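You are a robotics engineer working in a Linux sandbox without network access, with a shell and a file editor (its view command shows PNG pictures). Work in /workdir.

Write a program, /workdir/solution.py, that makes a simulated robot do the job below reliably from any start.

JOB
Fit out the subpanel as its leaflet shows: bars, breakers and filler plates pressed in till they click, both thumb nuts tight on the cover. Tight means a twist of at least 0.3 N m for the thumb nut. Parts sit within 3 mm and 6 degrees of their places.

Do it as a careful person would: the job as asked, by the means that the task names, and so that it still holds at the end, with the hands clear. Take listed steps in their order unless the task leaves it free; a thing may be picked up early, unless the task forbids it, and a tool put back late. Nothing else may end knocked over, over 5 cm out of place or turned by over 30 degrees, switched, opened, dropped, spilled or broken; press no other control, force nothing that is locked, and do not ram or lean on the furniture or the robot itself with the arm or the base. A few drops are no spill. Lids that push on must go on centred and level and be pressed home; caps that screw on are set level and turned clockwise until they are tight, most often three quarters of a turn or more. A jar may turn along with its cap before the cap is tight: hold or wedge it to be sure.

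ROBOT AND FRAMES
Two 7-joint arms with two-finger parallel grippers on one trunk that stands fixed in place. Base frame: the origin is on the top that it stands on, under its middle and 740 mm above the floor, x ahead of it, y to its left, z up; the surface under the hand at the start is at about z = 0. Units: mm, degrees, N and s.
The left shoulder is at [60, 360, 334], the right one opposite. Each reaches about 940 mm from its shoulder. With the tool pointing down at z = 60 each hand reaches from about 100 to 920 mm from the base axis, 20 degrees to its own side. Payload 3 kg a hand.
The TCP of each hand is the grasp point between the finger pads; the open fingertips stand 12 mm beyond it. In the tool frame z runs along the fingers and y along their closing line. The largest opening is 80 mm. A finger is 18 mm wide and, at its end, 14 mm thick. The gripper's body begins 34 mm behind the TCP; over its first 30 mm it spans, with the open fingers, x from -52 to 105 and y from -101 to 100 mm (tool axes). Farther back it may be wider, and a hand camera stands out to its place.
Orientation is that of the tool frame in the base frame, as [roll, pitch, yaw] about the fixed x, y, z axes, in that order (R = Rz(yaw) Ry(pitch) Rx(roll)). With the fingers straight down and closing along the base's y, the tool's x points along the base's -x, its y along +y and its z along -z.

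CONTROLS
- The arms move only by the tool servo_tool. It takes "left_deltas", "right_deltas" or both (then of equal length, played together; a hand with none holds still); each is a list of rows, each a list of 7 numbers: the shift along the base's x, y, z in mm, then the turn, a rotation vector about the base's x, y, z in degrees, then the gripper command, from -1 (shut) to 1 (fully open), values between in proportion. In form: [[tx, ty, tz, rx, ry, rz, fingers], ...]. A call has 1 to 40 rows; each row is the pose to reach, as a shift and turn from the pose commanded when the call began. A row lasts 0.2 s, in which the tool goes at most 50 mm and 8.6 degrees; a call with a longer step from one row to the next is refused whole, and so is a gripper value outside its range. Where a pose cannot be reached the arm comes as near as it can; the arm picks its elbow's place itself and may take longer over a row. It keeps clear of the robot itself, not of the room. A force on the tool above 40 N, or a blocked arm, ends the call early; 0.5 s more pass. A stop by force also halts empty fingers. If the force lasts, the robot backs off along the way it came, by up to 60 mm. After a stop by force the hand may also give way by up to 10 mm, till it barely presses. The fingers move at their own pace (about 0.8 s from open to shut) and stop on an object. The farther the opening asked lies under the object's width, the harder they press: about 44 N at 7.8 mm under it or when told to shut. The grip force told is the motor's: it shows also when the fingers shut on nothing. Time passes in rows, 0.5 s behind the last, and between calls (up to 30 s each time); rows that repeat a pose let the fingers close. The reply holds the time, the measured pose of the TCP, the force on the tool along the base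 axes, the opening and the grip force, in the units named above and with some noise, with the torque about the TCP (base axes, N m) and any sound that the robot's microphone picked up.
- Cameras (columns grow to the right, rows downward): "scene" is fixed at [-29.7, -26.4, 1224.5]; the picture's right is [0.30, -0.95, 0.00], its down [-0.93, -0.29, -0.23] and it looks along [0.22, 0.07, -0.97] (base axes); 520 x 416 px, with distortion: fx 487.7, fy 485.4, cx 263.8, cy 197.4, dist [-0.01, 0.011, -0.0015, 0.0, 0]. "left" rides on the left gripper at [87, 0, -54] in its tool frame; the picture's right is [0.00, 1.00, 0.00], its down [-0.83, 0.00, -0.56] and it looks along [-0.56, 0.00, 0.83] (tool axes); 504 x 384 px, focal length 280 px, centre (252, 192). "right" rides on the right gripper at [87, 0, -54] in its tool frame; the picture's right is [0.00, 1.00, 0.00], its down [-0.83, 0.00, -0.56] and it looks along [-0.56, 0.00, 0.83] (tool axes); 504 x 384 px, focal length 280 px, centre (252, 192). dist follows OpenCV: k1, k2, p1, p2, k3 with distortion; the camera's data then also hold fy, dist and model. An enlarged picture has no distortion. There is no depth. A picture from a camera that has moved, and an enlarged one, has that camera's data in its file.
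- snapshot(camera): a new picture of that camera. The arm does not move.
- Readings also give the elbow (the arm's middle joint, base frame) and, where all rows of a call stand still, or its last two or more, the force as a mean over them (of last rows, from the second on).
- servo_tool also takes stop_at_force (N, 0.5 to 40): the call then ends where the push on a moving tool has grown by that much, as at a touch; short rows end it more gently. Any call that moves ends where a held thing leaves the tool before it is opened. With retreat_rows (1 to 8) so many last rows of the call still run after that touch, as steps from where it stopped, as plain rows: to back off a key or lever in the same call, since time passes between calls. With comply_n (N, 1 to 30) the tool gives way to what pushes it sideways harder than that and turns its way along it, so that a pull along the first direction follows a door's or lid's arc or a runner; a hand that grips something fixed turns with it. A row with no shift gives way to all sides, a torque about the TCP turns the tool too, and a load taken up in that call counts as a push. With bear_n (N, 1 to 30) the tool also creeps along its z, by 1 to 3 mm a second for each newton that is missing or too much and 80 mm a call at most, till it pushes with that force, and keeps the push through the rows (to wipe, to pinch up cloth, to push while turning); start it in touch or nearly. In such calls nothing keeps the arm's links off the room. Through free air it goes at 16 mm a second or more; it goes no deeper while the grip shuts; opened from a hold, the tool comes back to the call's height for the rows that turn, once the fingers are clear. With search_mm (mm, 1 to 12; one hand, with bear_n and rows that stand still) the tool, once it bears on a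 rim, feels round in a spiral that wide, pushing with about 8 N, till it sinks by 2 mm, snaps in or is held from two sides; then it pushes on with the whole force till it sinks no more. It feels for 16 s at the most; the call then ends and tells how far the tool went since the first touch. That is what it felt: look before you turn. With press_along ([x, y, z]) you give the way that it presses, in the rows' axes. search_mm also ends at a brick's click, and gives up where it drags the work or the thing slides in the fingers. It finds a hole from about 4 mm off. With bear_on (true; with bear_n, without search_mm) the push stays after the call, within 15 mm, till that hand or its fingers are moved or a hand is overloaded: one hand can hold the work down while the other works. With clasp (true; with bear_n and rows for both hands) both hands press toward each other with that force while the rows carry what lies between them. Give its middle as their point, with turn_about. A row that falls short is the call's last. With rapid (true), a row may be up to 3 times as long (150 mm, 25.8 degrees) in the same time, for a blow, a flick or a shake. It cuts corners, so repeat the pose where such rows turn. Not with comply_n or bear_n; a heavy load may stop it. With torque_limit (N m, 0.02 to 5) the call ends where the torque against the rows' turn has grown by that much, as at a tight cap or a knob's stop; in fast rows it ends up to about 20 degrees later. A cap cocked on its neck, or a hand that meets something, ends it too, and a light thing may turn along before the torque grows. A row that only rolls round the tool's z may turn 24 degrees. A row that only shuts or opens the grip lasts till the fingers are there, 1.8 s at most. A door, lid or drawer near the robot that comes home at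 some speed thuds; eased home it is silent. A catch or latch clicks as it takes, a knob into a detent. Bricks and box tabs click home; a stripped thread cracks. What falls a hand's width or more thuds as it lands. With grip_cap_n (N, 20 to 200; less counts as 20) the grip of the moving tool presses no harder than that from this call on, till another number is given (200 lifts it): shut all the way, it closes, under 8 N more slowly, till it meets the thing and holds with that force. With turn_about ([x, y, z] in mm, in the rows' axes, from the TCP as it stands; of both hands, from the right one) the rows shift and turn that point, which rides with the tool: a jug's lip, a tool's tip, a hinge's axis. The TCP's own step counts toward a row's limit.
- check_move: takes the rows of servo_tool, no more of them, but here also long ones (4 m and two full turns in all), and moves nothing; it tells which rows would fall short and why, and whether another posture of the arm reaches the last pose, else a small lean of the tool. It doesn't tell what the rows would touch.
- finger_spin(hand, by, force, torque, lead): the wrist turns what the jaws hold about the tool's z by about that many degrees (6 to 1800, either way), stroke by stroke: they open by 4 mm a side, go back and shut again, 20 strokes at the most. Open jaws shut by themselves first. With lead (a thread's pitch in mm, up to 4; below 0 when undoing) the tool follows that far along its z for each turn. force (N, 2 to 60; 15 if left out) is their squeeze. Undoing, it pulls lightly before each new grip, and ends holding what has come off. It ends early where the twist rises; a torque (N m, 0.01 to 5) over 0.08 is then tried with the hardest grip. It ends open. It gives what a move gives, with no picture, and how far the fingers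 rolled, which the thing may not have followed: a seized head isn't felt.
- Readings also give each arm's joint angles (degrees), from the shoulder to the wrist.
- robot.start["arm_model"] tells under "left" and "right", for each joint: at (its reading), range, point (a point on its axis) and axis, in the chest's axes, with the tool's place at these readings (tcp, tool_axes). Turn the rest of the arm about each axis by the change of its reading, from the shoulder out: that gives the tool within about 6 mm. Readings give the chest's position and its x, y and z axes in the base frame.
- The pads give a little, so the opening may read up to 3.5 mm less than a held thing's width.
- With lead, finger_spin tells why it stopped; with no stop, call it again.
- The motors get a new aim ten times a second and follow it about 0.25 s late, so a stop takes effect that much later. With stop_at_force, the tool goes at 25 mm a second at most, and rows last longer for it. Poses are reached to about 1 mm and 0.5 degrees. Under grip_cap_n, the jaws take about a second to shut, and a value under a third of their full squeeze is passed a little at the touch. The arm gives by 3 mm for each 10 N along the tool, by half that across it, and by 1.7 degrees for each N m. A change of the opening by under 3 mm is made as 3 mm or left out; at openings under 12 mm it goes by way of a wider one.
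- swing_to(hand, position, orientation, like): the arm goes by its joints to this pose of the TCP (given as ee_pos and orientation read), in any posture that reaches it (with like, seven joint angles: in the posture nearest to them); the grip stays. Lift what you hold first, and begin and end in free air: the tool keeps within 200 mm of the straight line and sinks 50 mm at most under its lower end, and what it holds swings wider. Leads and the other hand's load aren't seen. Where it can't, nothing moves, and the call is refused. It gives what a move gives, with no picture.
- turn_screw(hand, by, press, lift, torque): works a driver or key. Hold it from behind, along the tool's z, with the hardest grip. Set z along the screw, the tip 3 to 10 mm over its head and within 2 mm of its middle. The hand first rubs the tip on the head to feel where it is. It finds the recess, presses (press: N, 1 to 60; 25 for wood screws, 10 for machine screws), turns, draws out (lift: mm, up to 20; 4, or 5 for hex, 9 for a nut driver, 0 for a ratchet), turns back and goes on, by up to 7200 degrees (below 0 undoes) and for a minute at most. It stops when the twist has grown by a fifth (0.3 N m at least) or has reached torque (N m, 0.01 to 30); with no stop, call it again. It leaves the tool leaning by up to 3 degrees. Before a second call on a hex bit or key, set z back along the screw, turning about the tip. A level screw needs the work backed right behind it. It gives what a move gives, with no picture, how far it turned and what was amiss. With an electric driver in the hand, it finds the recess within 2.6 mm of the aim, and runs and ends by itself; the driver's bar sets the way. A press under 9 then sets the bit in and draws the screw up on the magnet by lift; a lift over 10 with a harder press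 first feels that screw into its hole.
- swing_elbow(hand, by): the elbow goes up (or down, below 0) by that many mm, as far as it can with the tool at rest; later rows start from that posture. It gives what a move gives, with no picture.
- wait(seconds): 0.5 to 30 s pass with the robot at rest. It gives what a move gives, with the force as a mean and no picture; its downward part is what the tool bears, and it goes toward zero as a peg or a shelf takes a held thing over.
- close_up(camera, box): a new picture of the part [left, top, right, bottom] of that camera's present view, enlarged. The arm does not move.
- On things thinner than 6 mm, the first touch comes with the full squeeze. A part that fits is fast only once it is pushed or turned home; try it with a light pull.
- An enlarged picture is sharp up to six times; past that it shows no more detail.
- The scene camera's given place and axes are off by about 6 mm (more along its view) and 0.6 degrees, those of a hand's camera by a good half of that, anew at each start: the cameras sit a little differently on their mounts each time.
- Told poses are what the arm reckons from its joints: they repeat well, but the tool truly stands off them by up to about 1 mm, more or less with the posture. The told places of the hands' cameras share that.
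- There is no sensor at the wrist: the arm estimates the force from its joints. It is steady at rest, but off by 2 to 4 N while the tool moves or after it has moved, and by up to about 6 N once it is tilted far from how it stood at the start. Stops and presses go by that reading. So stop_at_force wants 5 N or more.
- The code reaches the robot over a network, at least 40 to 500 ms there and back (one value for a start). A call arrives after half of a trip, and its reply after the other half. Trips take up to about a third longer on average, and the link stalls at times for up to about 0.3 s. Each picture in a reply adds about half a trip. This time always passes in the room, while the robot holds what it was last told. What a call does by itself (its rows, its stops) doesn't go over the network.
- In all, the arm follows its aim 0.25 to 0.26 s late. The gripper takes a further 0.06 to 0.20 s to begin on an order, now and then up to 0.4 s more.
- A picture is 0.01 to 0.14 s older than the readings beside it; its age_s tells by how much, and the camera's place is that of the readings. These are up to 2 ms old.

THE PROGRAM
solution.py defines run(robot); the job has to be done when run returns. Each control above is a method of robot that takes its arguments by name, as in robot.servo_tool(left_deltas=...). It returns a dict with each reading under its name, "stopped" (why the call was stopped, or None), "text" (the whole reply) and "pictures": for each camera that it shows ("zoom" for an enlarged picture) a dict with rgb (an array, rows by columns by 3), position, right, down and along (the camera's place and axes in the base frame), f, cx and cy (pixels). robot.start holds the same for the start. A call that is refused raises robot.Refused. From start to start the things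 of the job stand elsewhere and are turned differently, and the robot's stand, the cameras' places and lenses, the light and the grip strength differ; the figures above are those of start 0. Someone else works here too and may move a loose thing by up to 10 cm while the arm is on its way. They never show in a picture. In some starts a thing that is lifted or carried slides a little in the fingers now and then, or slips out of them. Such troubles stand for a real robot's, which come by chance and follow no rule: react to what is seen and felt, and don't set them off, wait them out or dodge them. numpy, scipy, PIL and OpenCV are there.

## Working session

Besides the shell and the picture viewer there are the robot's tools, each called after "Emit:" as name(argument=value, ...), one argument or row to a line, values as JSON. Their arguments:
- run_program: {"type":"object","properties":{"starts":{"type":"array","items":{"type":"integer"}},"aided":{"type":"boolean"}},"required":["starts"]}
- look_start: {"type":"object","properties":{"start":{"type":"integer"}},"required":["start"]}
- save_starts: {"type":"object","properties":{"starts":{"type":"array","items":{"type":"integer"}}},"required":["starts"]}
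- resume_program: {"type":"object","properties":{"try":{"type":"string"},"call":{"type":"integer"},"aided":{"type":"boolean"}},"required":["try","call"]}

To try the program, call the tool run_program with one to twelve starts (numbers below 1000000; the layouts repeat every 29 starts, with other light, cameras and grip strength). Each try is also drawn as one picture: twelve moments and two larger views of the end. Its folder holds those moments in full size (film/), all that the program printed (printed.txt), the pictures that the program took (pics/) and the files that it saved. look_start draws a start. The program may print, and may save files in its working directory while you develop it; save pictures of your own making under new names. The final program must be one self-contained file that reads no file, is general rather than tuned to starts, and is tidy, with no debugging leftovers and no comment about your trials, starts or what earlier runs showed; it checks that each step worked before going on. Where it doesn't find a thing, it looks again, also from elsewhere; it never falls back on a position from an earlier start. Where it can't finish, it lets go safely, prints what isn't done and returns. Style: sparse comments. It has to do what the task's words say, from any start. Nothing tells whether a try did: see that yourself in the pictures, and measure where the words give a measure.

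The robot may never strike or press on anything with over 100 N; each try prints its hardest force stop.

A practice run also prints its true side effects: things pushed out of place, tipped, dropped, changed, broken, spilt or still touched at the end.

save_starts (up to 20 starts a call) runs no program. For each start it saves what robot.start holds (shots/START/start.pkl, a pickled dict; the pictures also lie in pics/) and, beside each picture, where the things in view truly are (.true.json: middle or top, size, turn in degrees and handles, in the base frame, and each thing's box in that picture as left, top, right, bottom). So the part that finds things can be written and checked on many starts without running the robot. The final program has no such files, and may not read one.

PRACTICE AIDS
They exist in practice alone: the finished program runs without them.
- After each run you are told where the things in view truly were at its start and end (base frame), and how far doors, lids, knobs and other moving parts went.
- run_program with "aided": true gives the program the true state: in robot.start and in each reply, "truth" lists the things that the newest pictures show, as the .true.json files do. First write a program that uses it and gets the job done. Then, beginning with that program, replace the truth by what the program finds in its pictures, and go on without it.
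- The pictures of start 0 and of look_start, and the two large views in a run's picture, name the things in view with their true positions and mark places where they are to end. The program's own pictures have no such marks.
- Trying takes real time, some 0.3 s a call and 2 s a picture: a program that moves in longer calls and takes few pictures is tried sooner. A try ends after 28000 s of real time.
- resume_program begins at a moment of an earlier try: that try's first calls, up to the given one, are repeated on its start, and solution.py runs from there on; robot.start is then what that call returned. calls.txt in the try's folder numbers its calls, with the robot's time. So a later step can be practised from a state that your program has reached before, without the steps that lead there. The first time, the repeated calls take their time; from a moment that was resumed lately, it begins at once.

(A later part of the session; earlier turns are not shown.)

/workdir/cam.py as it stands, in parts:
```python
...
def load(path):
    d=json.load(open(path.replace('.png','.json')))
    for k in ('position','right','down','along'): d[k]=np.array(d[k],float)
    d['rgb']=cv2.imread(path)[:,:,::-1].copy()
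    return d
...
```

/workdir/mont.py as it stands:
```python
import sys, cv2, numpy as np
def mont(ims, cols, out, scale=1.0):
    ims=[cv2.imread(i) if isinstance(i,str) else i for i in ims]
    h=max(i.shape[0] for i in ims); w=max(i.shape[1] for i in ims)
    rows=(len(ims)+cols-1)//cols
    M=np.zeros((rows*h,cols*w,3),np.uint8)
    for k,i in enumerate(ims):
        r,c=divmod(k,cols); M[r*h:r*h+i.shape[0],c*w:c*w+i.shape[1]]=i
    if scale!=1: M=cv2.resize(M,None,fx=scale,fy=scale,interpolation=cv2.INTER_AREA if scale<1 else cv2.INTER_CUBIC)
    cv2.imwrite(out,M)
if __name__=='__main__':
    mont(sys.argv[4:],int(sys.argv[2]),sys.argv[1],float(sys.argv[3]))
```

```bash
cd /workdir && cat src/d_view.py src/e_find.py src/x_probe.py
```

```text
# ---------------------------------------------------------------- pictures and edge fitting

# Each paint against the bench, in logarithms: least, usual and most brightness, then red over green and green over blue.
LOOKS = np.array([
    [-0.9, 0.0, 0.25, 0.0, 0.0],
    [-4.0, -0.9, -0.3, -0.06, -0.11],
    [0.1, 0.45, 2.0, -0.05, -0.08],
    [-1.5, -0.32, 0.3, 0.9, -0.05],
    [-1.5, -0.2, 0.3, -0.42, -0.63],
    [-1.3, -0.13, 0.7, 0.15, 1.15],
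    [-1.5, -0.3, 0.3, -0.62, 0.3],
    [-1.3, -0.08, 0.7, 0.17, 0.66],
    [-1.0, -0.2, 0.7, 0.45, 0.35],
    [-0.5, 0.1, 0.5, -0.09, -0.135],
    [-0.7, 0.08, 0.4, 0.15, 0.24],
    [-1.0, 0.1, 2.0, -0.05, -0.1],
    [-9.0, 0.0, 9.0, 0.0, 0.0],
])
TINTS = np.exp(LOOKS[:, [1, 3, 4]] @ np.array([[3, 3, 3], [2, -1, -1], [1, 1, -2]]) / 3)
NEUTRAL = np.array([-0.06, -0.11])


def tones(rgb):
    logs = np.log(rgb + 6.0)
    return logs.mean(-1), -np.diff(logs, axis=-1)


class Eye:
    """A hand's camera: how it truly sits on its mount, and how it sees the bench's colour."""

    MOUNT = np.array([[0, -0.8268, -0.5625, 87], [1, 0, 0, 0], [0, -0.5625, 0.8268, -54], [0, 0, 0, 1]])

    def __init__(self):
        self.error = np.eye(4)
        self.bench = np.array([140.0, 130.0, 115.0])

    def learn_bench(self, views):
        ground = np.stack(np.meshgrid(np.arange(60, 600, 8), np.arange(-560, 700, 8), [0]), -1)[:, :, 0]
        colours = np.concatenate([sample(view.smooth, view.project(ground))[view.inside(view.project(ground))]
                                  for view in views])
        hues = tones(colours)[1]
        mode = np.median(hues, 0)
        for _ in range(10):
            near = np.linalg.norm(hues - mode, axis=1) < 0.04
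            mode = hues[near].mean(0)
        self.bench = colours[near].mean(0)


class View:
    def __init__(self, picture, eye, opening=80.0):
        self.eye, self.rgb, self.focal = eye, picture["rgb"], picture["f"]
        self.centre = np.array([picture["cx"], picture["cy"]]) - 0.5
        self.size = np.array(self.rgb.shape[1::-1])
        self.told = shift(*picture["position"])
        self.told[:3, :3] = np.transpose([picture["right"], picture["down"], picture["along"]])
        self.smooth = cv2.GaussianBlur(self.rgb.astype(np.float32), (0, 0), 1.0)
        self.fingers = Thing("fingers", self.told @ inverse(Eye.MOUNT), fingers(opening, 1.0))

    @property
    def pose(self):
        return self.told @ self.eye.error

    def project(self, points, pose=None):
        local = apply(inverse(self.pose if pose is None else pose), points)
        return self.centre + self.focal * local[..., :2] / np.maximum(local[..., 2:], 1)

    def rays(self, pixels):
        flat = (pixels - self.centre) / self.focal
        return unit(np.concatenate([flat, np.ones_like(flat[..., :1])], -1)) @ self.pose[:3, :3].T

    def inside(self, pixels, margin=2):
        return ((pixels >= margin) & (pixels <= self.size - 1 - margin)).all(-1)

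    def misfits(self):
        """For each paint a picture of how badly the pixels match it, from 0 to 1."""
        (light, hue), (bench_light, bench_hue) = tones(self.smooth), tones(self.eye.bench)
        light, hue = (light - bench_light).astype(np.float32), (hue - bench_hue).astype(np.float32)
        bare = ((np.linalg.norm(hue, axis=2) < 0.045) & (np.abs(light) < 0.6)).astype(np.float32)
        blurred = [cv2.GaussianBlur(cv2.resize(v, None, fx=1 / 8, fy=1 / 8, interpolation=cv2.INTER_AREA), (0, 0),
                                    min(self.focal / 45, 25)) for v in (light * bare, bare)]
        light -= cv2.resize(blurred[0] / (blurred[1] + 0.02), self.size)
        noise = 0.02 + 1.2 / (self.smooth.mean(2) + 6)
        glare = np.clip((self.smooth.max(2) - 235) / 15, 0, 1)
        out = []
        for paint, (least, _, most, *usual) in enumerate(LOOKS[:ANY].astype(np.float32)):
            off, width = hue - usual, noise
            if RED <= paint <= COPPER:
                vivid = (usual - NEUTRAL).astype(np.float32)
                off = off - np.clip(off @ vivid / (vivid @ vivid), -0.5, 0.5)[..., None] * vivid
                width = noise + 0.06 * np.linalg.norm(vivid)
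            square = (off ** 2).sum(2) / width ** 2 + ((light - np.clip(light, least, most)) / 0.12) ** 2
            misfit = np.clip((square - 1) / 8, 0, 1)
            out.append((misfit * (1 - 0.8 * glare) if paint in (WHITE, YELLOW, BRASS, METAL) else misfit).astype(np.float32))
        return out + [np.full_like(light, 0.3)]


def fingers(opening, margin=0.0):
    inner = opening / 2 - margin
    steps = [(9, 0, 14, -6, 12), (9.5, 7, 19, -14, -6), (10, 11, 24, -22, -14), (10.5, 11, 27, -36, -22)]
    return Shape(*[(ANY, span(half + margin), (side * (inner + near), side * (inner + far + 2 * margin)), (back, front + margin))
                   for half, near, far, back, front in steps for side in (-1, 1)])


def sample(image, pixels):
    return cv2.remap(image, pixels.astype(np.float32), None, cv2.INTER_LINEAR, borderMode=cv2.BORDER_REPLICATE)


@dataclass
class Edges:
    """Edge points of a model, and where across each the picture shows that edge."""
    view: View
    points: np.ndarray
    normals: np.ndarray
    found: np.ndarray
    scale: np.ndarray
    weight: np.ndarray

    def misses(self, pose, camera=None):
        pixels = self.view.project(apply(pose, self.points), camera)
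        return ((pixels - self.found) * self.normals).sum(1) / self.scale


def find_edges(view, thing, others, reach):
    """Looks for each visible change of paint within `reach` mm of where the model has it."""
    local, ways = thing.shape.edges
    points, origin = apply(thing.pose, local), view.pose[:3, 3]
    across = np.cross(unit(points - origin), ways @ thing.pose[:3, :3].T)
    keep = view.inside(view.project(points), 6) & (np.linalg.norm(across, axis=1) > 0.3)
    local, points, across = local[keep], points[keep], unit(across[keep])
    scene = [thing, view.fingers, *others]
    distance = np.linalg.norm(points - origin, axis=1)
    (depth_a, paint_a, hit_a), (depth_b, paint_b, hit_b) = (
        cast(scene, origin, unit(points + side * across - origin)) for side in (-0.25, 0.25))
    keep = ((np.minimum(depth_a, depth_b) > distance - 2) & (paint_a != paint_b)
            & ((hit_a == 0) | (hit_b == 0)) & (hit_a != 1) & (hit_b != 1))
    local, points, across, paint_a, paint_b = (v[keep] for v in (local, points, across, paint_a, paint_b))
    pixels = view.project(points)
    normals = view.project(points + across) - pixels
    tangents = unit(view.project(points + np.cross(across, unit(points - origin))) - pixels)
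    normals -= tangents * (normals * tangents).sum(1, keepdims=True)
    scale, normals = np.linalg.norm(normals, axis=1), unit(normals)
    if not len(points):
        return Edges(view, local, normals, pixels, scale, scale)
    count = int(np.clip(reach * np.median(scale), 2, 30)) * 2 + 2
    steps = np.arange(-count, count + 1) / 2
    lines = pixels[:, None] + steps[:, None] * normals[:, None]
    profile = sum(sample(view.smooth, lines + k * tangents[:, None]) for k in (-1.5, 0, 1.5)) / (3 * view.eye.bench)
    slope = np.gradient(profile, 0.5, axis=1)
    response = np.einsum("nkc,nc->nk", slope, unit(TINTS[paint_b] - TINTS[paint_a]))
    vague = (np.maximum(paint_a, paint_b) >= METAL) | (np.minimum(paint_a, paint_b) == TABLE) & np.isin(paint_a + paint_b, (BRASS, GREY))
    response[vague] = np.linalg.norm(slope[vague], axis=2)
    best = (response * np.exp(-0.5 * (2 * steps / count) ** 2))[:, 1:-1].argmax(1) + 1
    before, peak, after = (response[np.arange(len(best)), best + k] for k in (-1, 0, 1))
    offset = steps[best] + np.clip(0.25 * (after - before) / np.maximum(2 * peak - before - after, 1e-6), -0.75, 0.75)
    weight = np.clip(peak / 0.06 - 0.2, 0, 1) * (np.abs(best - count) < count - 1) * np.where(vague, 0.6, 1)
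    return Edges(view, local, normals, pixels + offset[:, None] * normals, scale, weight)


RESTING, FREE = (50, 50, 0.02, 0.02, 0.02, 50), (50,) * 6


def nudged(pose, step, pivot):
    return shift(*(pivot + step[:3])) @ turn(step[3:]) @ shift(*-pivot) @ pose


def fit(thing, views, others, slack=RESTING, reaches=(4, 2.5, 1.5, 1)):
    """The pose that lays the model's edges on the pictures', and the share of the edges that were found there."""
    step, pivot, share = np.zeros(6), thing.middle, 0.0
    for reach in reaches:
        found = [find_edges(view, thing.at(nudged(thing.pose, step, pivot)), others, reach) for view in views]
        weight = np.concatenate([edges.weight for edges in found])
        if weight.sum() < 8:
            return thing.pose, 0.0

        def misses(trial):
            return np.concatenate([edges.misses(nudged(thing.pose, trial, pivot)) for edges in found])

        step = robust_solve(misses, step, weight, reach / 4, slack)
        tolerance = np.concatenate([np.maximum(0.7, 0.8 / edges.scale) for edges in found])
        share = np.mean((np.abs(misses(step)) < tolerance) & (weight > 0.1))
    return nudged(thing.pose, step, pivot), share


def robust_solve(misses, guess, weight, spread, slack):
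    """Gauss-Newton with Cauchy weights; `slack` is how far each unknown may plausibly lie from zero."""
    miss = misses(guess)
    jacobian = np.transpose([(misses(guess + 0.01 * probe) - miss) / 0.01 for probe in np.eye(len(guess))])
    prior, step = 1 / np.square(slack), np.zeros(len(guess))
    for width in (4 * spread, 2 * spread, spread, spread, spread):
        trust = weight / (1 + ((miss + jacobian @ step) / width) ** 2)
        step = -np.linalg.solve(jacobian.T * trust @ jacobian + np.diag(prior), jacobian.T * trust @ miss + prior * guess)
    return guess + step


def calibrate(panel, views):
    """Corrects the mount of the views' camera and the panel's pose together."""
    eye, pivot = views[0].eye, panel.middle
    slack = np.r_[RESTING, 10, 10, 10, 1, 1, 1]
    for reach in (8, 6, 4, 2.5, 1.5, 1, 1):
        found = [find_edges(view, panel, [BENCH], reach) for view in views]

        def misses(trial):
            pose, error = nudged(panel.pose, trial[:6], pivot), stepped(eye.error, trial[6:])
            return np.concatenate([edges.misses(pose, edges.view.told @ error) for edges in found])

        step = robust_solve(misses, np.zeros(12), np.concatenate([edges.weight for edges in found]), reach / 4, slack)
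        panel.pose, eye.error = nudged(panel.pose, step[:6], pivot), stepped(eye.error, step[6:])


# ---------------------------------------------------------------- finding things

ON_SIDE = [turn(Y, -90), turn(Y, 90)]
RESTS = {
    "breaker": [np.eye(4), *ON_SIDE, turn(X, 90), turn(X, -90)],
    "bar": [np.eye(4), turn(X, 102), turn(X, 180)],
    "plate": [np.eye(4), turn(Y, 80), turn(Y, 122), turn(Y, 180)],
    "nut": [np.eye(4), turn(X, 90)],
    "leaflet": [turn(X, 62)],
}
KEY_PAINTS = {"red breaker": RED, "blue breaker": BLUE, "yellow breaker": YELLOW, "green bar": GREEN,
              "thumb nut": BRASS, "main breaker": WHITE, "white bar": WHITE, "filler plate": BLACK}
WORK_LOW, WORK_HIGH = np.array([-40, -680]), np.array([780, 820])


def settled(shape, pose, floor=0.0):
    return shift(z=floor - apply(pose, shape.edges[0])[:, 2].min()) @ pose


def search(view, name, spot, others, spread, floor=0.0, yaws=range(0, 360, 15)):
    """Tries the thing in all its resting poses round a spot; gives the best scores with their poses."""
    shape = SHAPES[name]
    thing, origin = Thing(name, np.eye(4)), view.pose[:3, 3]
    cell = max(1.5, 0.38 * np.sqrt(shape.radius), shape.radius / 24)
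    inner = int(1.25 * shape.radius / cell) + 2
    outer = inner + int(spread / cell)
    ticks = np.arange(-outer, outer + 1) * cell
    plane = np.stack(np.meshgrid(spot[0] + ticks, spot[1] + ticks, [floor + 15]), -1)[:, :, 0]
    rays, pixels = unit(plane - origin), view.project(plane)
    depth, behind, _ = (v.reshape(plane.shape[:2]) for v in cast([view.fingers, *others], origin, rays.reshape(-1, 3)))
    misfits = np.array([sample(image, pixels) for image in view.misfits])
    clear = view.inside(pixels) & (behind != ANY) & (origin[2] + depth * rays[..., 2] < floor + 8)
    unexplained = np.take_along_axis(misfits, behind[None], 0)[0] * clear
    gains = ((unexplained - misfits) * clear).astype(np.float32)
    core = rays[outer - inner:outer + inner + 1, outer - inner:outer + inner + 1]

    def attempt(lying, yaw):
        pose = shift(*spot[:2]) @ turn(Z, yaw) @ lying
        _, paints, hit = (v.reshape(core.shape[:2]) for v in cast([thing.at(pose)], origin, core.reshape(-1, 3)))
        body = (hit == 0).astype(np.float32)
        score = -0.5 * cv2.matchTemplate(unexplained, cv2.dilate(body, np.ones((5, 5))) - body, cv2.TM_CCORR)
        for paint in set(shape.paints) - {ANY}:
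            score += cv2.matchTemplate(gains[paint], (paints == paint).astype(np.float32), cv2.TM_CCORR)
        _, best, _, place = cv2.minMaxLoc(score)
        return best * cell ** 2, shift(*(np.array(place) - (outer - inner)) * cell) @ pose, yaw

    results, by_score = [], operator.itemgetter(0)
    for rest in RESTS.get(thing.kind, [np.eye(4)]):
        lying = rest if name == "leaflet" else settled(shape, rest, floor)
        lying = shift(*-apply(lying, shape.middle)[:2]) @ lying
        rough = max((attempt(lying, yaw) for yaw in yaws), key=by_score)[2]
        results.append(max((attempt(lying, rough + fine) for fine in range(-9, 10, 3)), key=by_score)[:2])
    return sorted(results, key=by_score, reverse=True)


def agreement(view, thing, others):
    """How well the picture's colours bear out the thing (1 at best), the area they explain and the share in sight."""
    origin = view.pose[:3, 3]
    corners = view.project(apply(thing.pose, thing.shape.corners))
    scale = view.focal / apply(inverse(view.pose), thing.middle)[2]
    cell = max(0.8, thing.shape.radius / 50)
    low, high = np.clip([corners.min(0) - 6 * scale, corners.max(0) + 6 * scale], -view.size, 2 * view.size)
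    if scale <= 0 or (high - low).min() < 3 * cell * scale:
        return 0.0, 0.0, 0.0
    pixels = np.stack(np.meshgrid(*[np.arange(a, b, cell * scale) for a, b in zip(low, high)]), -1)
    rays = view.rays(pixels).reshape(-1, 3)
    depth, paints, _ = (v.reshape(pixels.shape[:2]) for v in cast([thing], origin, rays))
    back, behind, _ = (v.reshape(pixels.shape[:2]) for v in cast([view.fingers, *others], origin, rays))
    body = np.isfinite(depth)
    seen = body & (depth < back + 1) & view.inside(pixels) & (paints != ANY)
    if seen.sum() < 20:
        return 0.0, 0.0, 0.0
    misfits = np.array([sample(image, pixels) for image in view.misfits])
    own, other = (np.take_along_axis(misfits, v[None], 0)[0] for v in (paints, behind))
    ring = (cv2.dilate(body.astype(np.uint8), np.ones((11, 11))) > cv2.dilate(body.astype(np.uint8), np.ones((5, 5))))
    ring &= view.inside(pixels) & (behind != ANY)
    spill = other[ring].sum() / max(ring.sum(), 20)
    worst = max(own[seen & (paints == paint)].sum() / max((seen & (paints == paint)).sum(), 0.1 * seen.sum())
                for paint in np.unique(paints[seen]))
    gain = ((other - own)[seen].sum() - 0.5 * other[ring].sum()) * cell ** 2
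    return 1 - max(0.5 * (own[seen].mean() + worst), 0.8 * spill), gain, seen.sum() / body.sum()


def spots(view, paint, others):
    """Middles of the patches of a paint that nothing known accounts for, the largest first."""
    pixels = np.argwhere((view.misfits[paint] < 0.3) & (view.misfits[TABLE] > 0.6))[:, ::-1]
    origin, rays = view.pose[:3, 3], view.rays(pixels)
    ground = origin + rays * ((15 - origin[2]) / np.minimum(rays[:, 2:], -0.1))
    keep = ((ground[:, :2] > WORK_LOW) & (ground[:, :2] < WORK_HIGH)).all(1) & (rays[:, 2] < -0.7)
    pixels, rays, ground = pixels[keep], rays[keep], ground[keep]
    scale = view.focal / origin[2]
    for nudge in 4 * np.array([X, -X, Y, -Y]):
        keep = cast([view.fingers, *others], origin + nudge, rays)[1] == TABLE
        pixels, rays, ground = pixels[keep], rays[keep], ground[keep]
    mask = np.zeros(view.size[::-1], np.uint8)
    mask[pixels[:, 1], pixels[:, 0]] = 1
    labels = cv2.connectedComponents(cv2.dilate(mask, np.ones((int(6 * scale) + 1,) * 2)))[1][pixels[:, 1], pixels[:, 0]]
    areas = np.bincount(labels) / scale ** 2
    least = 400 if paint in (BLACK, WHITE) else 120
    return [np.median(ground[labels == k], 0) for k in np.argsort(-areas) if least < areas[k] < 6000]


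def locate(view, name, spot, others, spread=45, floor=0.0):
    """The best borne-out thing of that name near the spot, with its agreement; None if there is none."""
    found = search(view, name, spot, others, spread, floor)
    best = None
    for score, pose in found[:3]:
        if score > max(100, 0.6 * found[0][0]):
            pose, share = fit(Thing(name, pose), [view], others, reaches=(5, 4, 2.5, 1.5, 1))
            match, gain, sight = agreement(view, Thing(name, pose), others)
            merit = gain * (0.5 + share)
            if match > 0.6 and share > 0.4 and sight > 0.5 and (best is None or merit > best[0]):
                best = merit, Thing(name, pose), match * share * sight
    return best and best[1:]

LOG=open('log.txt','w')
def log(*a):
    with np.printoptions(precision=2,suppress=True,linewidth=200): print(*a,file=LOG,flush=True)
CAMERA = shift(87,0,-54); CAMERA[:3,:3]=np.array([[0, 1, 0], [-.8268, 0, -.5625], [-.5625, 0, .8268]]).T
class P:
    def __init__(s, robot):
        s.r=robot; s.last=robot.start; s.k={h:Chain(robot.start,h) for h in HANDS}; s.g={h:1. for h in HANDS}
    def pose(s,h):
        T=shift(*s.last[h+'_ee_pos']); T[:3,:3]=Rotation.from_euler('xyz',s.last[h+'_orientation'],degrees=True).as_matrix(); return T
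    def q(s,h): return np.array(s.last[h+'_joint angles'])
    def line(s,h,T,g=None,v=45,w=8,hold=0,**kw):
        if g is not None: s.g[h]=g
        d=between(s.pose(h),T); n=int(max(1,np.ceil(max(np.linalg.norm(d[:3])/v,np.linalg.norm(d[3:])/w))))
        rows=[[*map(float,d*min(k,n)/n),s.g[h]] for k in range(1,n+1+hold)]
        s.last=s.r.servo_tool(**{h+'_deltas':rows},**kw)
        log('line',h,s.last['t'],between(T,s.pose(h)),s.q(h),s.last['stopped'],s.last[h+'_wrist_force'],s.last[h+'_width'],s.extra())
        return s.last
    def extra(s):
        return [l for l in s.last['text'].split('\n') if not l.startswith(('t:','left_','right_','chest','left joints','right joints'))]
    def swing(s,h,T,q=None):
        if q is None:
            q,c=s.k[h].postures([T]); q=q[0]; log('plan',q,c)
        try:
            s.last=s.r.swing_to(hand=h,position=T[:3,3].tolist(),orientation=Rotation.from_matrix(T[:3,:3]).as_euler('xyz',degrees=True).tolist(),like=q.tolist())
        except s.r.Refused as e:
            log('refused',e); return False
        log('swing',h,s.last['t'],between(T,s.pose(h)),s.q(h),s.last['stopped'],'fk',between(s.k[h].forward(s.q(h))[0][0],s.pose(h)),s.extra())
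        return True
    def zoom(s,h,Pt,size):
        q=apply(inverse(s.pose(h)@CAMERA),Pt)
        u, v = 252 + 280.3 * q[0] / q[2], 192 + 280.3 * q[1] / q[2]
        hh = min(192, max(32, 280.3 * size / 2 / q[2])); hw = hh * 504 / 384
        u = np.clip(u, hw, 504 - hw); v = np.clip(v, hh, 384 - hh)
        return s.r.close_up(camera=h, box=[float(u - hw), float(v - hh), float(u + hw), float(v + hh)])
def campose(pos,yaw,tilt):
    T=turn(Z,yaw)@turn(Y,-tilt)@DOWN
    return shift(*(np.array(pos)-T[:3,:3]@CAMERA[:3,3]))@T
```

```bash
cd /workdir && cat dev.py show.py tmp/det2.py; tail -60 solution.py
```

```text
import glob,json,sys,time,pickle
for _f in sorted(glob.glob('/workdir/src/[a-w]_*.py')): exec(compile(open(_f).read(),_f,'exec'))
from cam import load
from mont import mont
np.set_printoptions(precision=2,suppress=True,linewidth=200)
def pics(run): return sorted(glob.glob(run+'/pics/*.png'),key=lambda f:int(f.split('/')[-1].split('_')[0]))
def overlay(view,thing,others=(BENCH,),reach=1.5,scale=1,im=None):
    e=find_edges(view,thing,others,reach)
    if im is None: im=cv2.resize(view.rgb[:,:,::-1],None,fx=scale,fy=scale,interpolation=cv2.INTER_CUBIC)
    m=e.misses(thing.pose)
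    for p,r,w in zip(view.project(apply(thing.pose,e.points)),m,e.weight):
        cv2.circle(im,tuple(np.round(((p+.5)*scale-.5)*16).astype(int).tolist()),14,(0,255,0) if abs(r)<.5 and w>.1 else (0,0,255),-1,cv2.LINE_AA,4)
    return im
def v6(T): return between(np.eye(4),T)
NAMES={'white neutral bar':'white bar','green ground bar':'green bar','white main breaker':'main breaker','subpanel cover':'cover'}
def truth_poses(t):
    """candidate poses of a truth entry"""
    n=NAMES.get(t['name'],t['name'])
    if n not in SHAPES: return n,[]
    sh=SHAPES[n]; c=np.array(t['centre'],float)
    if 'breaker' in n and t['tilt']>45: Rs=[turn(Z,t['yaw']+k)@turn(Y,-90) for k in range(0,360,10)]; c[2]=sh.halves[0][0]
    elif 'bar' in n and t['tilt']>45: Rs=[turn(Z,t['yaw'])@turn(X,s*t['tilt']) for s in (1,-1)]; c[2]=7.4
    else: Rs=[turn(Z,t['yaw'])]
    return n,[shift(*c)@R@shift(*-sh.middle) for R in Rs]
import sys,glob,cv2
from mont import mont
def L(f):
    i=cv2.imread(f); cv2.putText(i,f.split('/')[-1][:-4],(2,16),0,.55,(0,0,255),2); return i
run=glob.glob(f'runs/{int(sys.argv[1]):03d}_*')[0]
fs=sorted(glob.glob(run+'/pics/*.png'),key=lambda f:int(f.split('/')[-1].split('_')[0]))
sel=[]
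for a in sys.argv[4:]:
    lo,hi=(a.split('-')+[a])[:2]
    sel+=[f for f in fs if int(lo)<=int(f.split('/')[-1].split('_')[0])<=int(hi)]
mont([L(f) for f in sel],int(sys.argv[2]),'tmp/a.png',float(sys.argv[3]))
import sys; sys.path.insert(0,'.')
from dev import *
def one(d):
    f,h,bench,n,p,s=d; e=Eye(); e.bench=bench; v=View(load(f),e); known=[BENCH,*STANDS]; c=Thing(n,p).middle; out=[]; t=time.time()
    for name,paint in KEY_PAINTS.items():
        sp=[s for s in spots(v,paint,known) if np.linalg.norm((s-c)[:2])<SHAPES[n].radius]
        if not sp: continue
        fo=search(v,name,sp[0],known,45)
        for sc,pose in fo[:3]:
            if sc>max(100,.6*fo[0][0]):
                pose,share=fit(Thing(name,pose),[v],known,reaches=(5,4,2.5,1.5,1)); m,g,si=agreement(v,Thing(name,pose),known)
                ok=name==n and np.linalg.norm(Thing(name,pose).middle-c)<3 and pose[:3,2]@p[:3,2]>.99
                out.append((name,ok,sc,share,m,g,pose))
    return d,out,time.time()-t
if __name__=='__main__':
    from multiprocessing import Pool
    cv2.setNumThreads(1)
    R=Pool(2).map(one,[d for d in pickle.load(open('tmp/db.pkl','rb')) if d[3]!='cover' and (len(sys.argv)<2 or sys.argv[1] in d[3])])
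    pickle.dump(R,open('tmp/det2.pkl','wb')); ims=[]
    print(np.mean([r[2] for r in R]))
    for n in KEY_PAINTS:
        g=np.array([o[3:6] for d,out,_ in R for o in out if o[1] and o[0]==n])
        if len(g): print(n,len(g),np.percentile(g,[0,10,50],axis=0).T.round(2).tolist())
    for d,out,_ in R:
        out.sort(key=lambda o:-o[5]*(.5+o[3]))
        if not out or not out[0][1]:
            print(d[0][5:],d[3],[(o[0],int(o[1]),*np.round(o[2:6],2).tolist()) for o in out[:3]])
            e=Eye(); e.bench=d[2]; v=View(load(d[0]),e); ims.append(overlay(v,Thing(out[0][0],out[0][6])) if out else v.rgb[:,:,::-1])
    if ims: mont(ims[:12],4,'tmp/a.png',.75)
        seeds = np.tile(self.REST, (3, len(targets), 1))
        seeds[..., 0] = np.clip(np.degrees(np.arctan2(reach[:, 1], reach[:, 0])) * np.sign(self.axes[0, 2]), -140, 140)
        seeds[..., 6] = (self.low[6] + self.high[6]) / 2 + np.array([[-110], [0], [110]])
        joints, strain = self.solve(np.tile(targets, (3, 1, 1)), seeds.reshape(-1, 7))
        best = strain.reshape(3, -1).argmin(0) * len(targets) + np.arange(len(targets))
        return joints[best], strain[best]

LOG=open('log.txt','w')
def log(*a):
    with np.printoptions(precision=2,suppress=True,linewidth=200): print(*a,file=LOG,flush=True)
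CAMERA = shift(87,0,-54); CAMERA[:3,:3]=np.array([[0, 1, 0], [-.8268, 0, -.5625], [-.5625, 0, .8268]]).T
class P:
    def __init__(s, robot):
        s.r=robot; s.last=robot.start; s.k={h:Chain(robot.start,h) for h in HANDS}; s.g={h:1. for h in HANDS}
    def pose(s,h):
        T=shift(*s.last[h+'_ee_pos']); T[:3,:3]=Rotation.from_euler('xyz',s.last[h+'_orientation'],degrees=True).as_matrix(); return T
    def q(s,h): return np.array(s.last[h+'_joint angles'])
    def line(s,h,T,g=None,v=45,w=8,hold=0,**kw):
        if g is not None: s.g[h]=g
        d=between(s.pose(h),T); n=int(max(1,np.ceil(max(np.linalg.norm(d[:3])/v,np.linalg.norm(d[3:])/w))))
        rows=[[*map(float,d*min(k,n)/n),s.g[h]] for k in range(1,n+1+hold)]
        s.last=s.r.servo_tool(**{h+'_deltas':rows},**kw)
        log('line',h,s.last['t'],between(T,s.pose(h)),s.q(h),s.last['stopped'],s.last[h+'_wrist_force'],s.last[h+'_width'],s.extra())
        return s.last
    def extra(s):
        return [l for l in s.last['text'].split('\n') if not l.startswith(('t:','left_','right_','chest','left joints','right joints'))]
    def swing(s,h,T,q=None):
        if q is None:
            q,c=s.k[h].postures([T]); q=q[0]; log('plan',q,c)
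        try:
            s.last=s.r.swing_to(hand=h,position=T[:3,3].tolist(),orientation=Rotation.from_matrix(T[:3,:3]).as_euler('xyz',degrees=True).tolist(),like=q.tolist())
        except s.r.Refused as e:
            log('refused',e); return False
        log('swing',h,s.last['t'],between(T,s.pose(h)),s.q(h),s.last['stopped'],'fk',between(s.k[h].forward(s.q(h))[0][0],s.pose(h)),s.extra())
        return True
    def zoom(s,h,Pt,size):
        q=apply(inverse(s.pose(h)@CAMERA),Pt)
        u, v = 252 + 280.3 * q[0] / q[2], 192 + 280.3 * q[1] / q[2]
        hh = min(192, max(32, 280.3 * size / 2 / q[2])); hw = hh * 504 / 384
        u = np.clip(u, hw, 504 - hw); v = np.clip(v, hh, 384 - hh)
        return s.r.close_up(camera=h, box=[float(u - hw), float(v - hh), float(u + hw), float(v + hh)])
def campose(pos,yaw,tilt):
    T=turn(Z,yaw)@turn(Y,-tilt)@DOWN
    return shift(*(np.array(pos)-T[:3,:3]@CAMERA[:3,3]))@T
def run(robot):
    import json
    b=P(robot)
    seen={}; done=set()
    spots=[('left',(380,560,480)),('right',(520,-60,480)),('right',(230,-60,480)),('right',(480,-380,480)),('right',(250,-480,480)),('left',(480,260,480)),('left',(230,160,480))]
    def note(r):
        for t in r['truth']: seen[(t['name'],tuple(t['centre']))]=dict(t,t=b.last['t'])
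    note(robot.start)
    for i,(h,pos) in enumerate(spots):
        b.swing(h,campose(pos,0,-28))
        note(robot.snapshot(camera=h))
        for k,t in list(seen.items()):
            if 'leaflet' in k[0] or 'rest' in k[0] or k in done: continue
            if np.argmin([np.linalg.norm(np.array(p[:2])-k[1][:2]) for _,p in spots])==i:
                b.zoom(h,k[1],400 if 'cover' in k[0] else 170); done.add(k)
    json.dump(list(seen.values()),open('truth.json','w'))
```

View /workdir/start0/pics/000_scene.png

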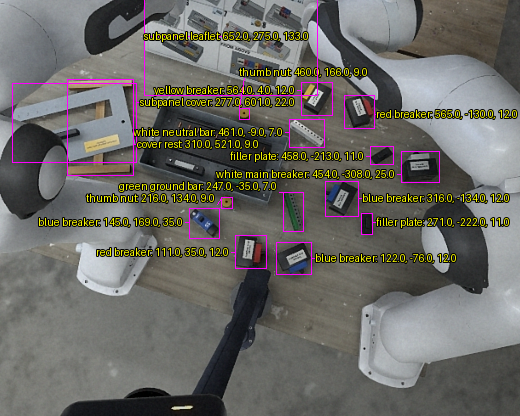

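```bash
cd /workdir && ls runs/005_start29/pics runs/006_start29/pics runs/008_start60 runs/008_start60/pics; cat runs/008_start60/truth.json; cat cam.py mont.py; python3 show.py 5 4 0.75 0-40; cat start0/pics/000_right.json
```

```text
runs/005_start29/pics:
000_left.json
000_left.png
000_right.json
000_right.png
000_scene.json
000_scene.png
004_zoom.json
004_zoom.png
005_zoom.json
005_zoom.png
006_zoom.json
006_zoom.png
007_zoom.json
007_zoom.png
009_zoom.json
009_zoom.png
010_zoom.json
010_zoom.png
012_zoom.json
012_zoom.png
013_zoom.json
013_zoom.png
014_zoom.json
014_zoom.png
015_zoom.json
015_zoom.png
018_zoom.json
018_zoom.png
019_zoom.json
019_zoom.png
020_zoom.json
020_zoom.png
021_zoom.json
021_zoom.png
024_zoom.json
024_zoom.png
025_zoom.json
025_zoom.png
029_zoom.json
029_zoom.png
032_zoom.json
032_zoom.png
034_zoom.json
034_zoom.png
036_zoom.json
036_zoom.png
039_zoom.json
039_zoom.png
041_zoom.json
041_zoom.png
044_zoom.json
044_zoom.png
045_zoom.json
045_zoom.png
047_zoom.json
047_zoom.png
048_zoom.json
048_zoom.png
051_zoom.json
051_zoom.png
053_zoom.json
053_zoom.png
056_zoom.json
056_zoom.png
058_zoom.json
058_zoom.png
060_zoom.json
060_zoom.png
063_zoom.json
063_zoom.png
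065_zoom.json
065_zoom.png
067_zoom.json
067_zoom.png

runs/006_start29/pics:
000_left.json
000_left.png
000_right.json
000_right.png
000_scene.json
000_scene.png
004_left.json
004_left.png
005_zoom.json
005_zoom.png
006_zoom.json
006_zoom.png
009_left.json
009_left.png
010_zoom.json
010_zoom.png
011_zoom.json
011_zoom.png
014_left.json
014_left.png
015_zoom.json
015_zoom.png
016_zoom.json
016_zoom.png
019_left.json
019_left.png
020_zoom.json
020_zoom.png
021_zoom.json
021_zoom.png
023_left.json
023_left.png
024_zoom.json
024_zoom.png
025_zoom.json
025_zoom.png
029_left.json
029_left.png
031_left.json
031_left.png
033_zoom.json
033_zoom.png
035_left.json
035_left.png
036_zoom.json
036_zoom.png

runs/008_start60:
calls.txt
film
film.png
log.txt
pics
printed.txt
solution.py
truth.json

runs/008_start60/pics:
000_left.json
000_left.png
000_right.json
000_right.png
000_scene.json
000_scene.png
002_left.json
002_left.png
003_zoom.json
003_zoom.png
006_right.json
006_right.png
007_zoom.json
007_zoom.png
008_zoom.json
008_zoom.png
009_zoom.json
009_zoom.png
010_zoom.json
010_zoom.png
011_zoom.json
011_zoom.png
014_right.json
014_right.png
015_zoom.json
015_zoom.png
016_zoom.json
016_zoom.png
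018_right.json
018_right.png
019_zoom.json
019_zoom.png
020_zoom.json
020_zoom.png
023_right.json
023_right.png
024_zoom.json
024_zoom.png
026_left.json
026_left.png
027_zoom.json
027_zoom.png
028_zoom.json
028_zoom.png
031_left.json
031_left.png
032_zoom.json
032_zoom.png
[{"name": "subpanel cover", "centre": [251.0, 452.0, 26.0], "size": [340.0, 180.0, 25.0], "yaw": 104.0, "tilt": 5, "foot_top_z": [0.0, 52.0], "t": 26.1}, {"name": "white neutral bar", "centre": [441.0, 200.0, 7.0], "size": [100.0, 16.0, 24.0], "yaw": 84.0, "tilt": 102, "foot_top_z": [-3.0, 18.0], "t": 26.1}, {"name": "green ground bar", "centre": [505.0, -6.0, 7.0], "size": [100.0, 16.0, 24.0], "yaw": 53.0, "tilt": 102, "foot_top_z": [-3.0, 18.0], "t": 26.1}, {"name": "white main breaker", "centre": [220.0, -207.0, 25.0], "size": [50.0, 76.0, 70.0], "yaw": -163.0, "tilt": 90, "foot_top_z": [0.0, 50.0], "t": 26.1}, {"name": "red breaker", "centre": [154.0, 72.0, 12.0], "size": [25.0, 76.0, 70.0], "yaw": 97.0, "tilt": 90, "foot_top_z": [0.0, 25.0], "t": 26.1}, {"name": "blue breaker", "centre": [544.0, -185.0, 12.0], "size": [25.0, 76.0, 70.0], "yaw": -152.0, "tilt": 90, "foot_top_z": [0.0, 25.0], "t": 26.1}, {"name": "blue breaker", "centre": [241.0, -349.0, 12.0], "size": [25.0, 76.0, 70.0], "yaw": 37.0, "tilt": 90, "foot_top_z": [0.0, 25.0], "t": 26.1}, {"name": "yellow breaker", "centre": [427.0, -111.0, 12.0], "size": [25.0, 76.0, 70.0], "yaw": -150.0, "tilt": 90, "foot_top_z": [0.0, 25.0], "t": 26.1}, {"name": "red breaker", "centre": [469.0, -310.0, 12.0], "size": [25.0, 76.0, 70.0], "yaw": -169.0, "tilt": 90, "foot_top_z": [0.0, 25.0], "t": 26.1}, {"name": "blue breaker", "centre": [410.0, -198.0, 12.0], "size": [25.0, 76.0, 70.0], "yaw": 153.0, "tilt": 90, "foot_top_z": [0.0, 25.0], "t": 26.1},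 {"name": "filler plate", "centre": [317.0, -147.0, 11.0], "size": [25.0, 56.0, 22.0], "yaw": 62.0, "tilt": 0, "foot_top_z": [0.0, 22.0], "t": 26.1}, {"name": "filler plate", "centre": [409.0, -391.0, 11.0], "size": [25.0, 56.0, 22.0], "yaw": 109.0, "tilt": 0, "foot_top_z": [0.0, 22.0], "t": 26.1}, {"name": "thumb nut", "centre": [496.0, 202.0, 9.0], "size": [27.0, 27.0, 18.0], "yaw": 154.0, "tilt": 0, "foot_top_z": [0.0, 18.0], "t": 26.1}, {"name": "thumb nut", "centre": [464.0, 92.0, 9.0], "size": [27.0, 27.0, 18.0], "yaw": -122.0, "tilt": 0, "foot_top_z": [0.0, 18.0], "t": 26.1}, {"name": "subpanel leaflet", "centre": [671.0, 108.0, 133.0], "size": [420.0, 193.0, 265.0], "yaw": -90.0, "tilt": 0, "foot_top_z": [0.0, 265.0], "t": 21.9}, {"name": "manifold leaflet", "centre": [886.0, 130.0, 133.0], "size": [420.0, 193.0, 265.0], "yaw": 90.0, "tilt": 0, "foot_top_z": [0.0, 265.0], "t": 0.0}, {"name": "cover rest", "centre": [297.0, 396.0, 9.0], "size": [170.0, 260.0, 18.0], "yaw": -84.0, "tilt": 0, "foot_top_z": [0.0, 18.0], "t": 18.5}]import numpy as np, cv2, json, pickle
def load(path):
    d=json.load(open(path.replace('.png','.json')))
    for k in ('position','right','down','along'): d[k]=np.array(d[k],float)
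    d['rgb']=cv2.imread(path)[:,:,::-1].copy()
    return d
def proj(p,P):
    P=np.asarray(P,float); q=(P-p['position'])@np.array([p['right'],p['down'],p['along']]).T
    x,y=q[...,0]/q[...,2],q[...,1]/q[...,2]
    if p.get('dist') is not None:
        k1,k2,p1,p2,k3=p['dist']; r=x*x+y*y; s=1+k1*r+k2*r*r+k3*r**3
        x,y=x*s+2*p1*x*y+p2*(r+2*x*x),y*s+p1*(r+2*y*y)+2*p2*x*y
    return np.stack([p['cx']+p['f']*x,p['cy']+p.get('fy',p['f'])*y],-1)
def ray(p,uv):
    uv=np.asarray(uv,float)
    x=(uv[...,0]-p['cx'])/p['f']; y=(uv[...,1]-p['cy'])/p.get('fy',p['f'])
    return x[...,None]*p['right']+y[...,None]*p['down']+p['along']
def onz(p,uv,z):
    r=ray(p,uv); return p['position']+r*((z-p['position'][2])/r[...,2])[...,None]
def sample(p,P):
    uv=(proj(p,P)-0.5).astype(np.float32)
    return cv2.remap(p['rgb'],uv[...,0],uv[...,1],cv2.INTER_LINEAR)
def tri(obs):
    A=np.zeros((3,3));b=np.zeros(3)
    for p,uv in obs:
        r=ray(p,uv); r/=np.linalg.norm(r); M=np.eye(3)-np.outer(r,r); A+=M; b+=M@p['position']
    return np.linalg.solve(A,b)
import sys, cv2, numpy as np
def mont(ims, cols, out, scale=1.0):
    ims=[cv2.imread(i) if isinstance(i,str) else i for i in ims]
    h=max(i.shape[0] for i in ims); w=max(i.shape[1] for i in ims)
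    rows=(len(ims)+cols-1)//cols
    M=np.zeros((rows*h,cols*w,3),np.uint8)
    for k,i in enumerate(ims):
        r,c=divmod(k,cols); M[r*h:r*h+i.shape[0],c*w:c*w+i.shape[1]]=i
    if scale!=1: M=cv2.resize(M,None,fx=scale,fy=scale,interpolation=cv2.INTER_AREA if scale<1 else cv2.INTER_CUBIC)
    cv2.imwrite(out,M)
if __name__=='__main__':
    mont(sys.argv[4:],int(sys.argv[2]),sys.argv[1],float(sys.argv[3]))
{"position": [470.2, -36.2, 363.9], "right": [-0.0006, 1.0, -0.0005], "down": [0.8269, 0.0009, 0.5624], "along": [0.5624, -0.0001, -0.8269], "f": 280.3, "cx": 252.0, "cy": 192.0, "age_s": 0.051}
```

View /workdir/tmp/a.png

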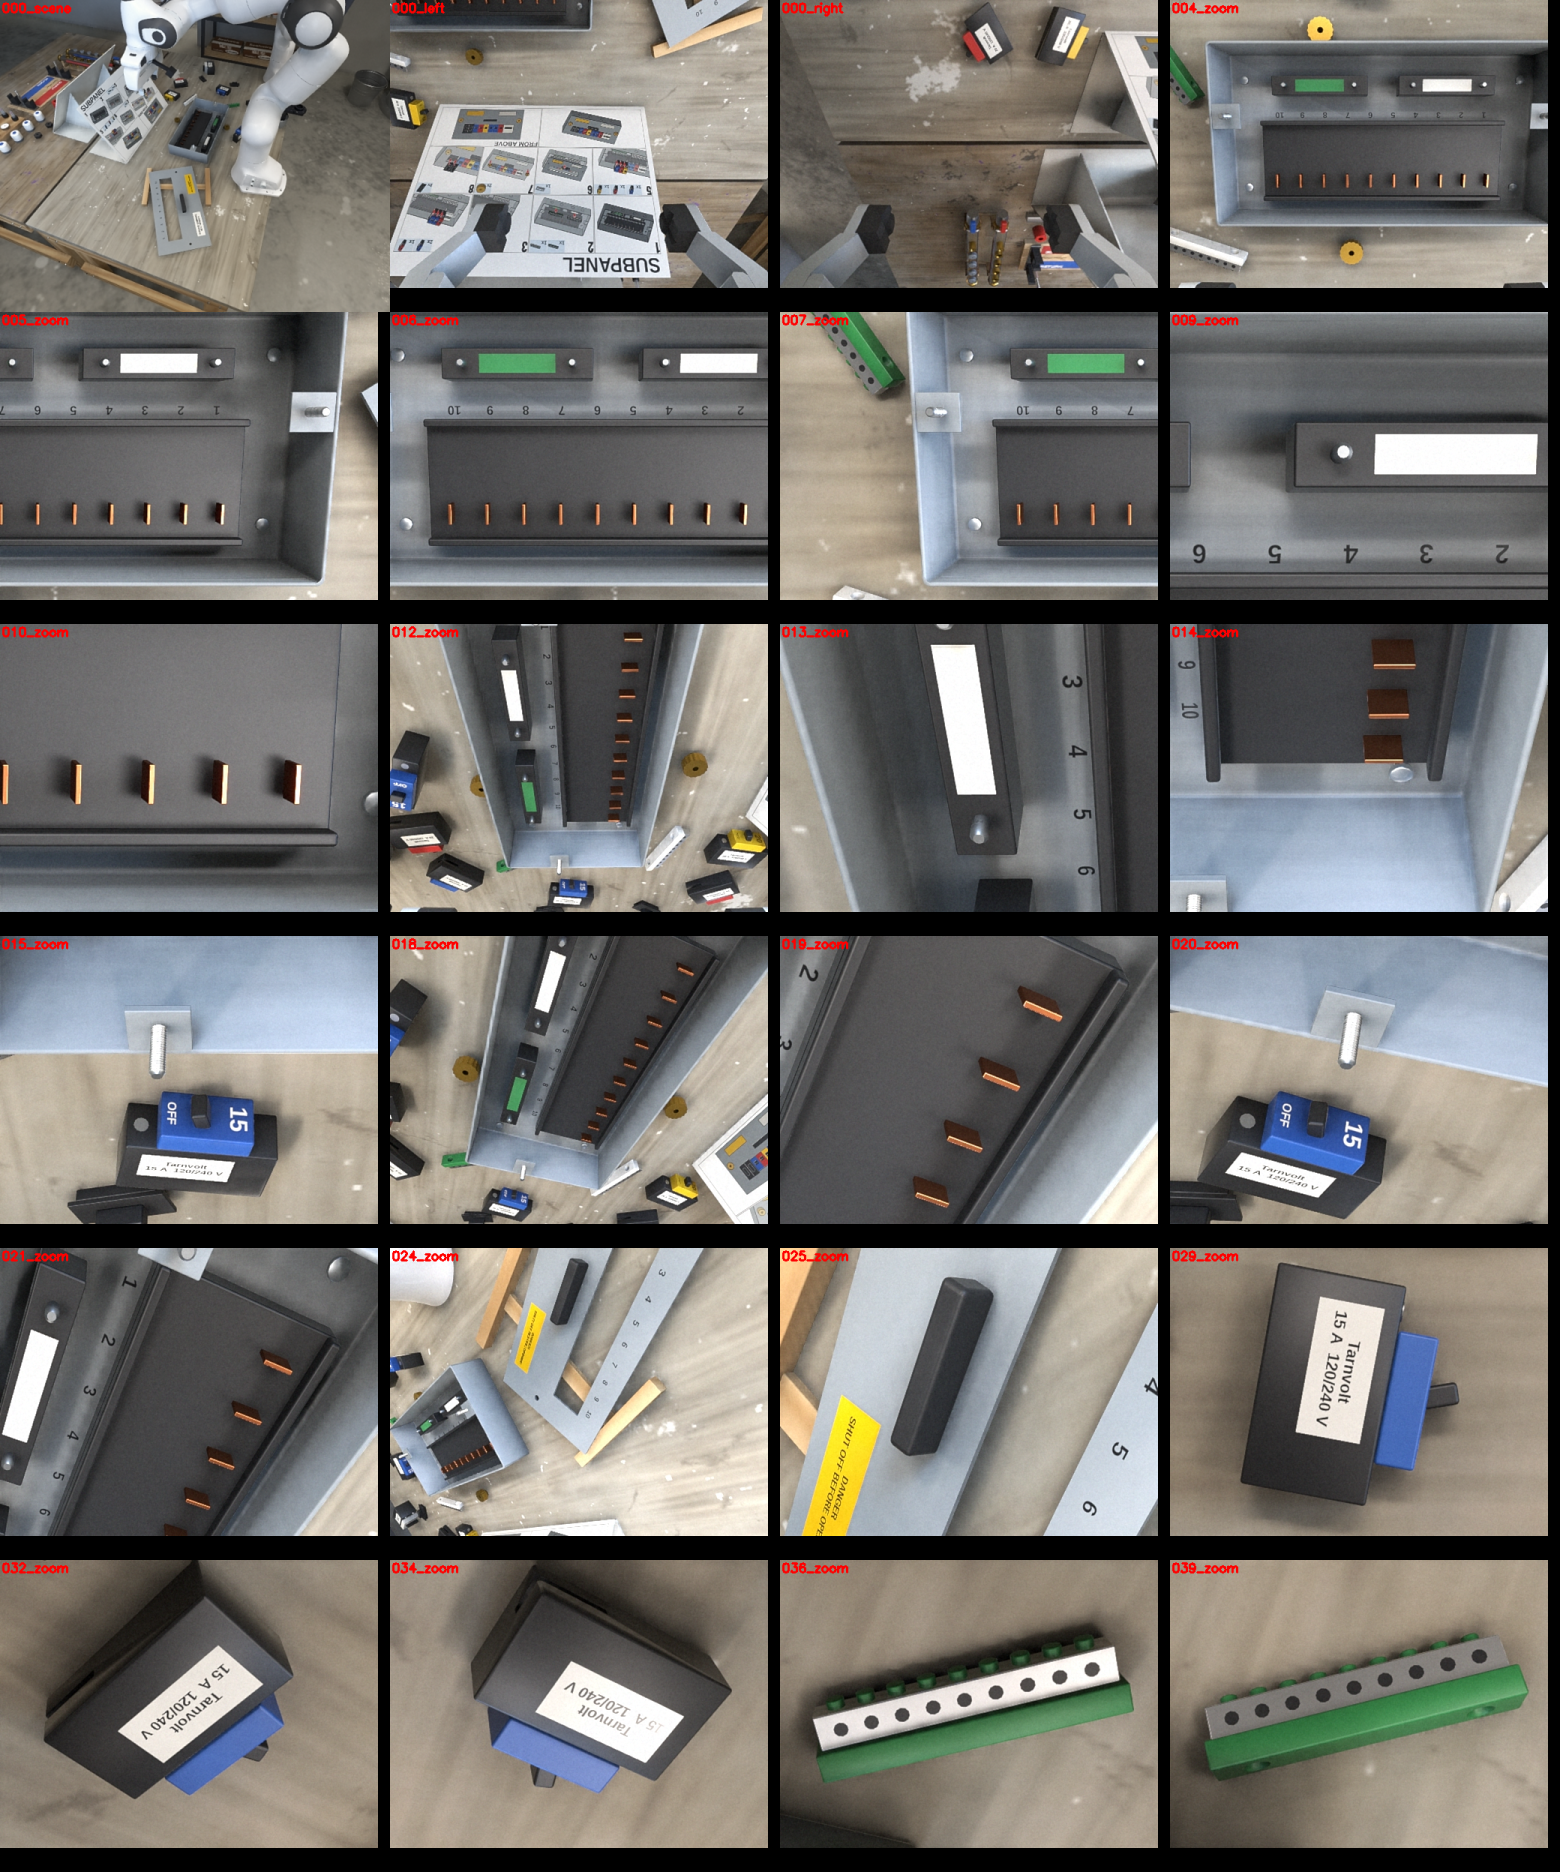

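```bash
cd /workdir && python3 mont.py tmp/a.png 4 0.75 runs/008_start*/pics/000_scene.png; python3 -c "
import pickle,numpy as np
s=pickle.load(open('shots/0/start.pkl','rb'))
for k,v in s['arm_model']['right'].items(): print(k,v)
print(s.keys())
"; ls runs/008_start60/film; cat runs/008_start60/log.txt | head; cat runs/008_start60/calls.txt | head
```

```text
at [28.16, 8.91, 5.11, 110.51, -0.9, 60.63, 33.65]
range [[-164.0, 164.0], [-99.0, 99.0], [-164.0, 164.0], [6.0, 174.0], [-164.0, 164.0], [-33.0, 179.0], [-209.0, 119.0]]
point [[60.0, -360.0, 0.0], [60.0, -360.0, 0.0], [103.2, -336.9, 312.2], [171.3, -292.1, 299.5], [484.2, -85.4, 182.9], [484.2, -85.4, 182.9], [557.4, -36.6, 75.9]]
axis [[0.0, 0.0, 1.0], [-0.472, 0.8816, 0.0], [0.1366, 0.0731, 0.9879], [-0.5476, 0.8366, 0.0138], [0.7253, 0.4828, -0.4907], [-0.554, 0.8325, 0.0002], [-0.0003, 0.0, -1.0]]
slides [False, False, False, False, False, False, False]
tcp [557.4, -36.6, -24.1]
tool_axes [[-1.0, 0.0001, 0.0003], [0.0001, 1.0, 0.0], [-0.0003, 0.0, -1.0]]
dict_keys(['stopped', 'text', 't', 'left_ee_pos', 'left_orientation', 'left_wrist_force', 'left_wrist_torque', 'left_width', 'left_gripper_force', 'left_joint angles', 'left_elbow', 'right_ee_pos', 'right_orientation', 'right_wrist_force', 'right_wrist_torque', 'right_width', 'right_gripper_force', 'right_joint angles', 'right_elbow', 'chest position', 'chest axes', 'pictures', 'arm_model'])
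00_0s.png
01_0s.png
02_6s.png
03_6s.png
04_12s.png
05_12s.png
06_18s.png
07_18s.png
08_26s.png
09_26s.png
10_27s.png
11_27s.png
plan [-17.78  -7.57  -4.84 116.3  -11.05  97.31 -21.29] [0.02]
swing left 2.4 [ 1.24 -0.6   0.02  0.26  0.   -0.14] [-17.2  -7.5  -5.1 116.3 -11.2  97.2 -21.1] None fk [-0.17  0.75  0.52  0.06 -0.01  0.08] []
plan [ 22.08  24.72   4.95  73.99  10.69 106.35  27.78] [0.03]
swing right 6.1 [-0.06  0.2  -0.08 -0.18 -0.1  -0.21] [ 21.7  24.6   5.5  74.1  10.5 106.2  28.1] None fk [ 0.1  -0.09 -0.69 -0.13  0.04 -0.04] []
plan [ 33.82 -20.73   8.21 130.23  20.83  92.24  37.72] [0.07]
swing right 11.5 [-0.66 -0.5  -0.28 -0.    0.1   0.2 ] [ 33.1 -20.8   8.9 130.3  21.   92.4  37.4] None fk [ 0.19 -0.24  0.18  0.03  0.01  0.02] []
plan [ -1.19   3.14  -0.82 103.31  -0.93 101.53  -1.97] [0.]
swing right 14.9 [ 0.14 -0.9  -0.08  0.09 -0.1   0.05] [  4.2   3.1  -6.4 103.3  -0.7 101.5  -2.4] None fk [ 0.07 -0.57 -0.59 -0.03 -0.01 -0.08] []
plan [-13.87 -34.63  -4.29 140.62 -10.44 100.83 -16.33] [0.01]
swing right 18.5 [-0.16 -0.2   0.22 -0.18  0.1   0.09] [-13.3 -34.6  -4.6 140.6 -10.8 101.  -16.1] None fk [ 0.07 -0.16  0.18  0.05 -0.13 -0.1 ] []
1 2.4 s swing_to
2 2.7 s snapshot
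3 3.2 s close_up
4 6.1 s swing_to
5 6.4 s snapshot
6 6.8 s close_up
7 7.3 s close_up
8 7.7 s close_up
9 8.2 s close_up
10 8.6 s close_up
```

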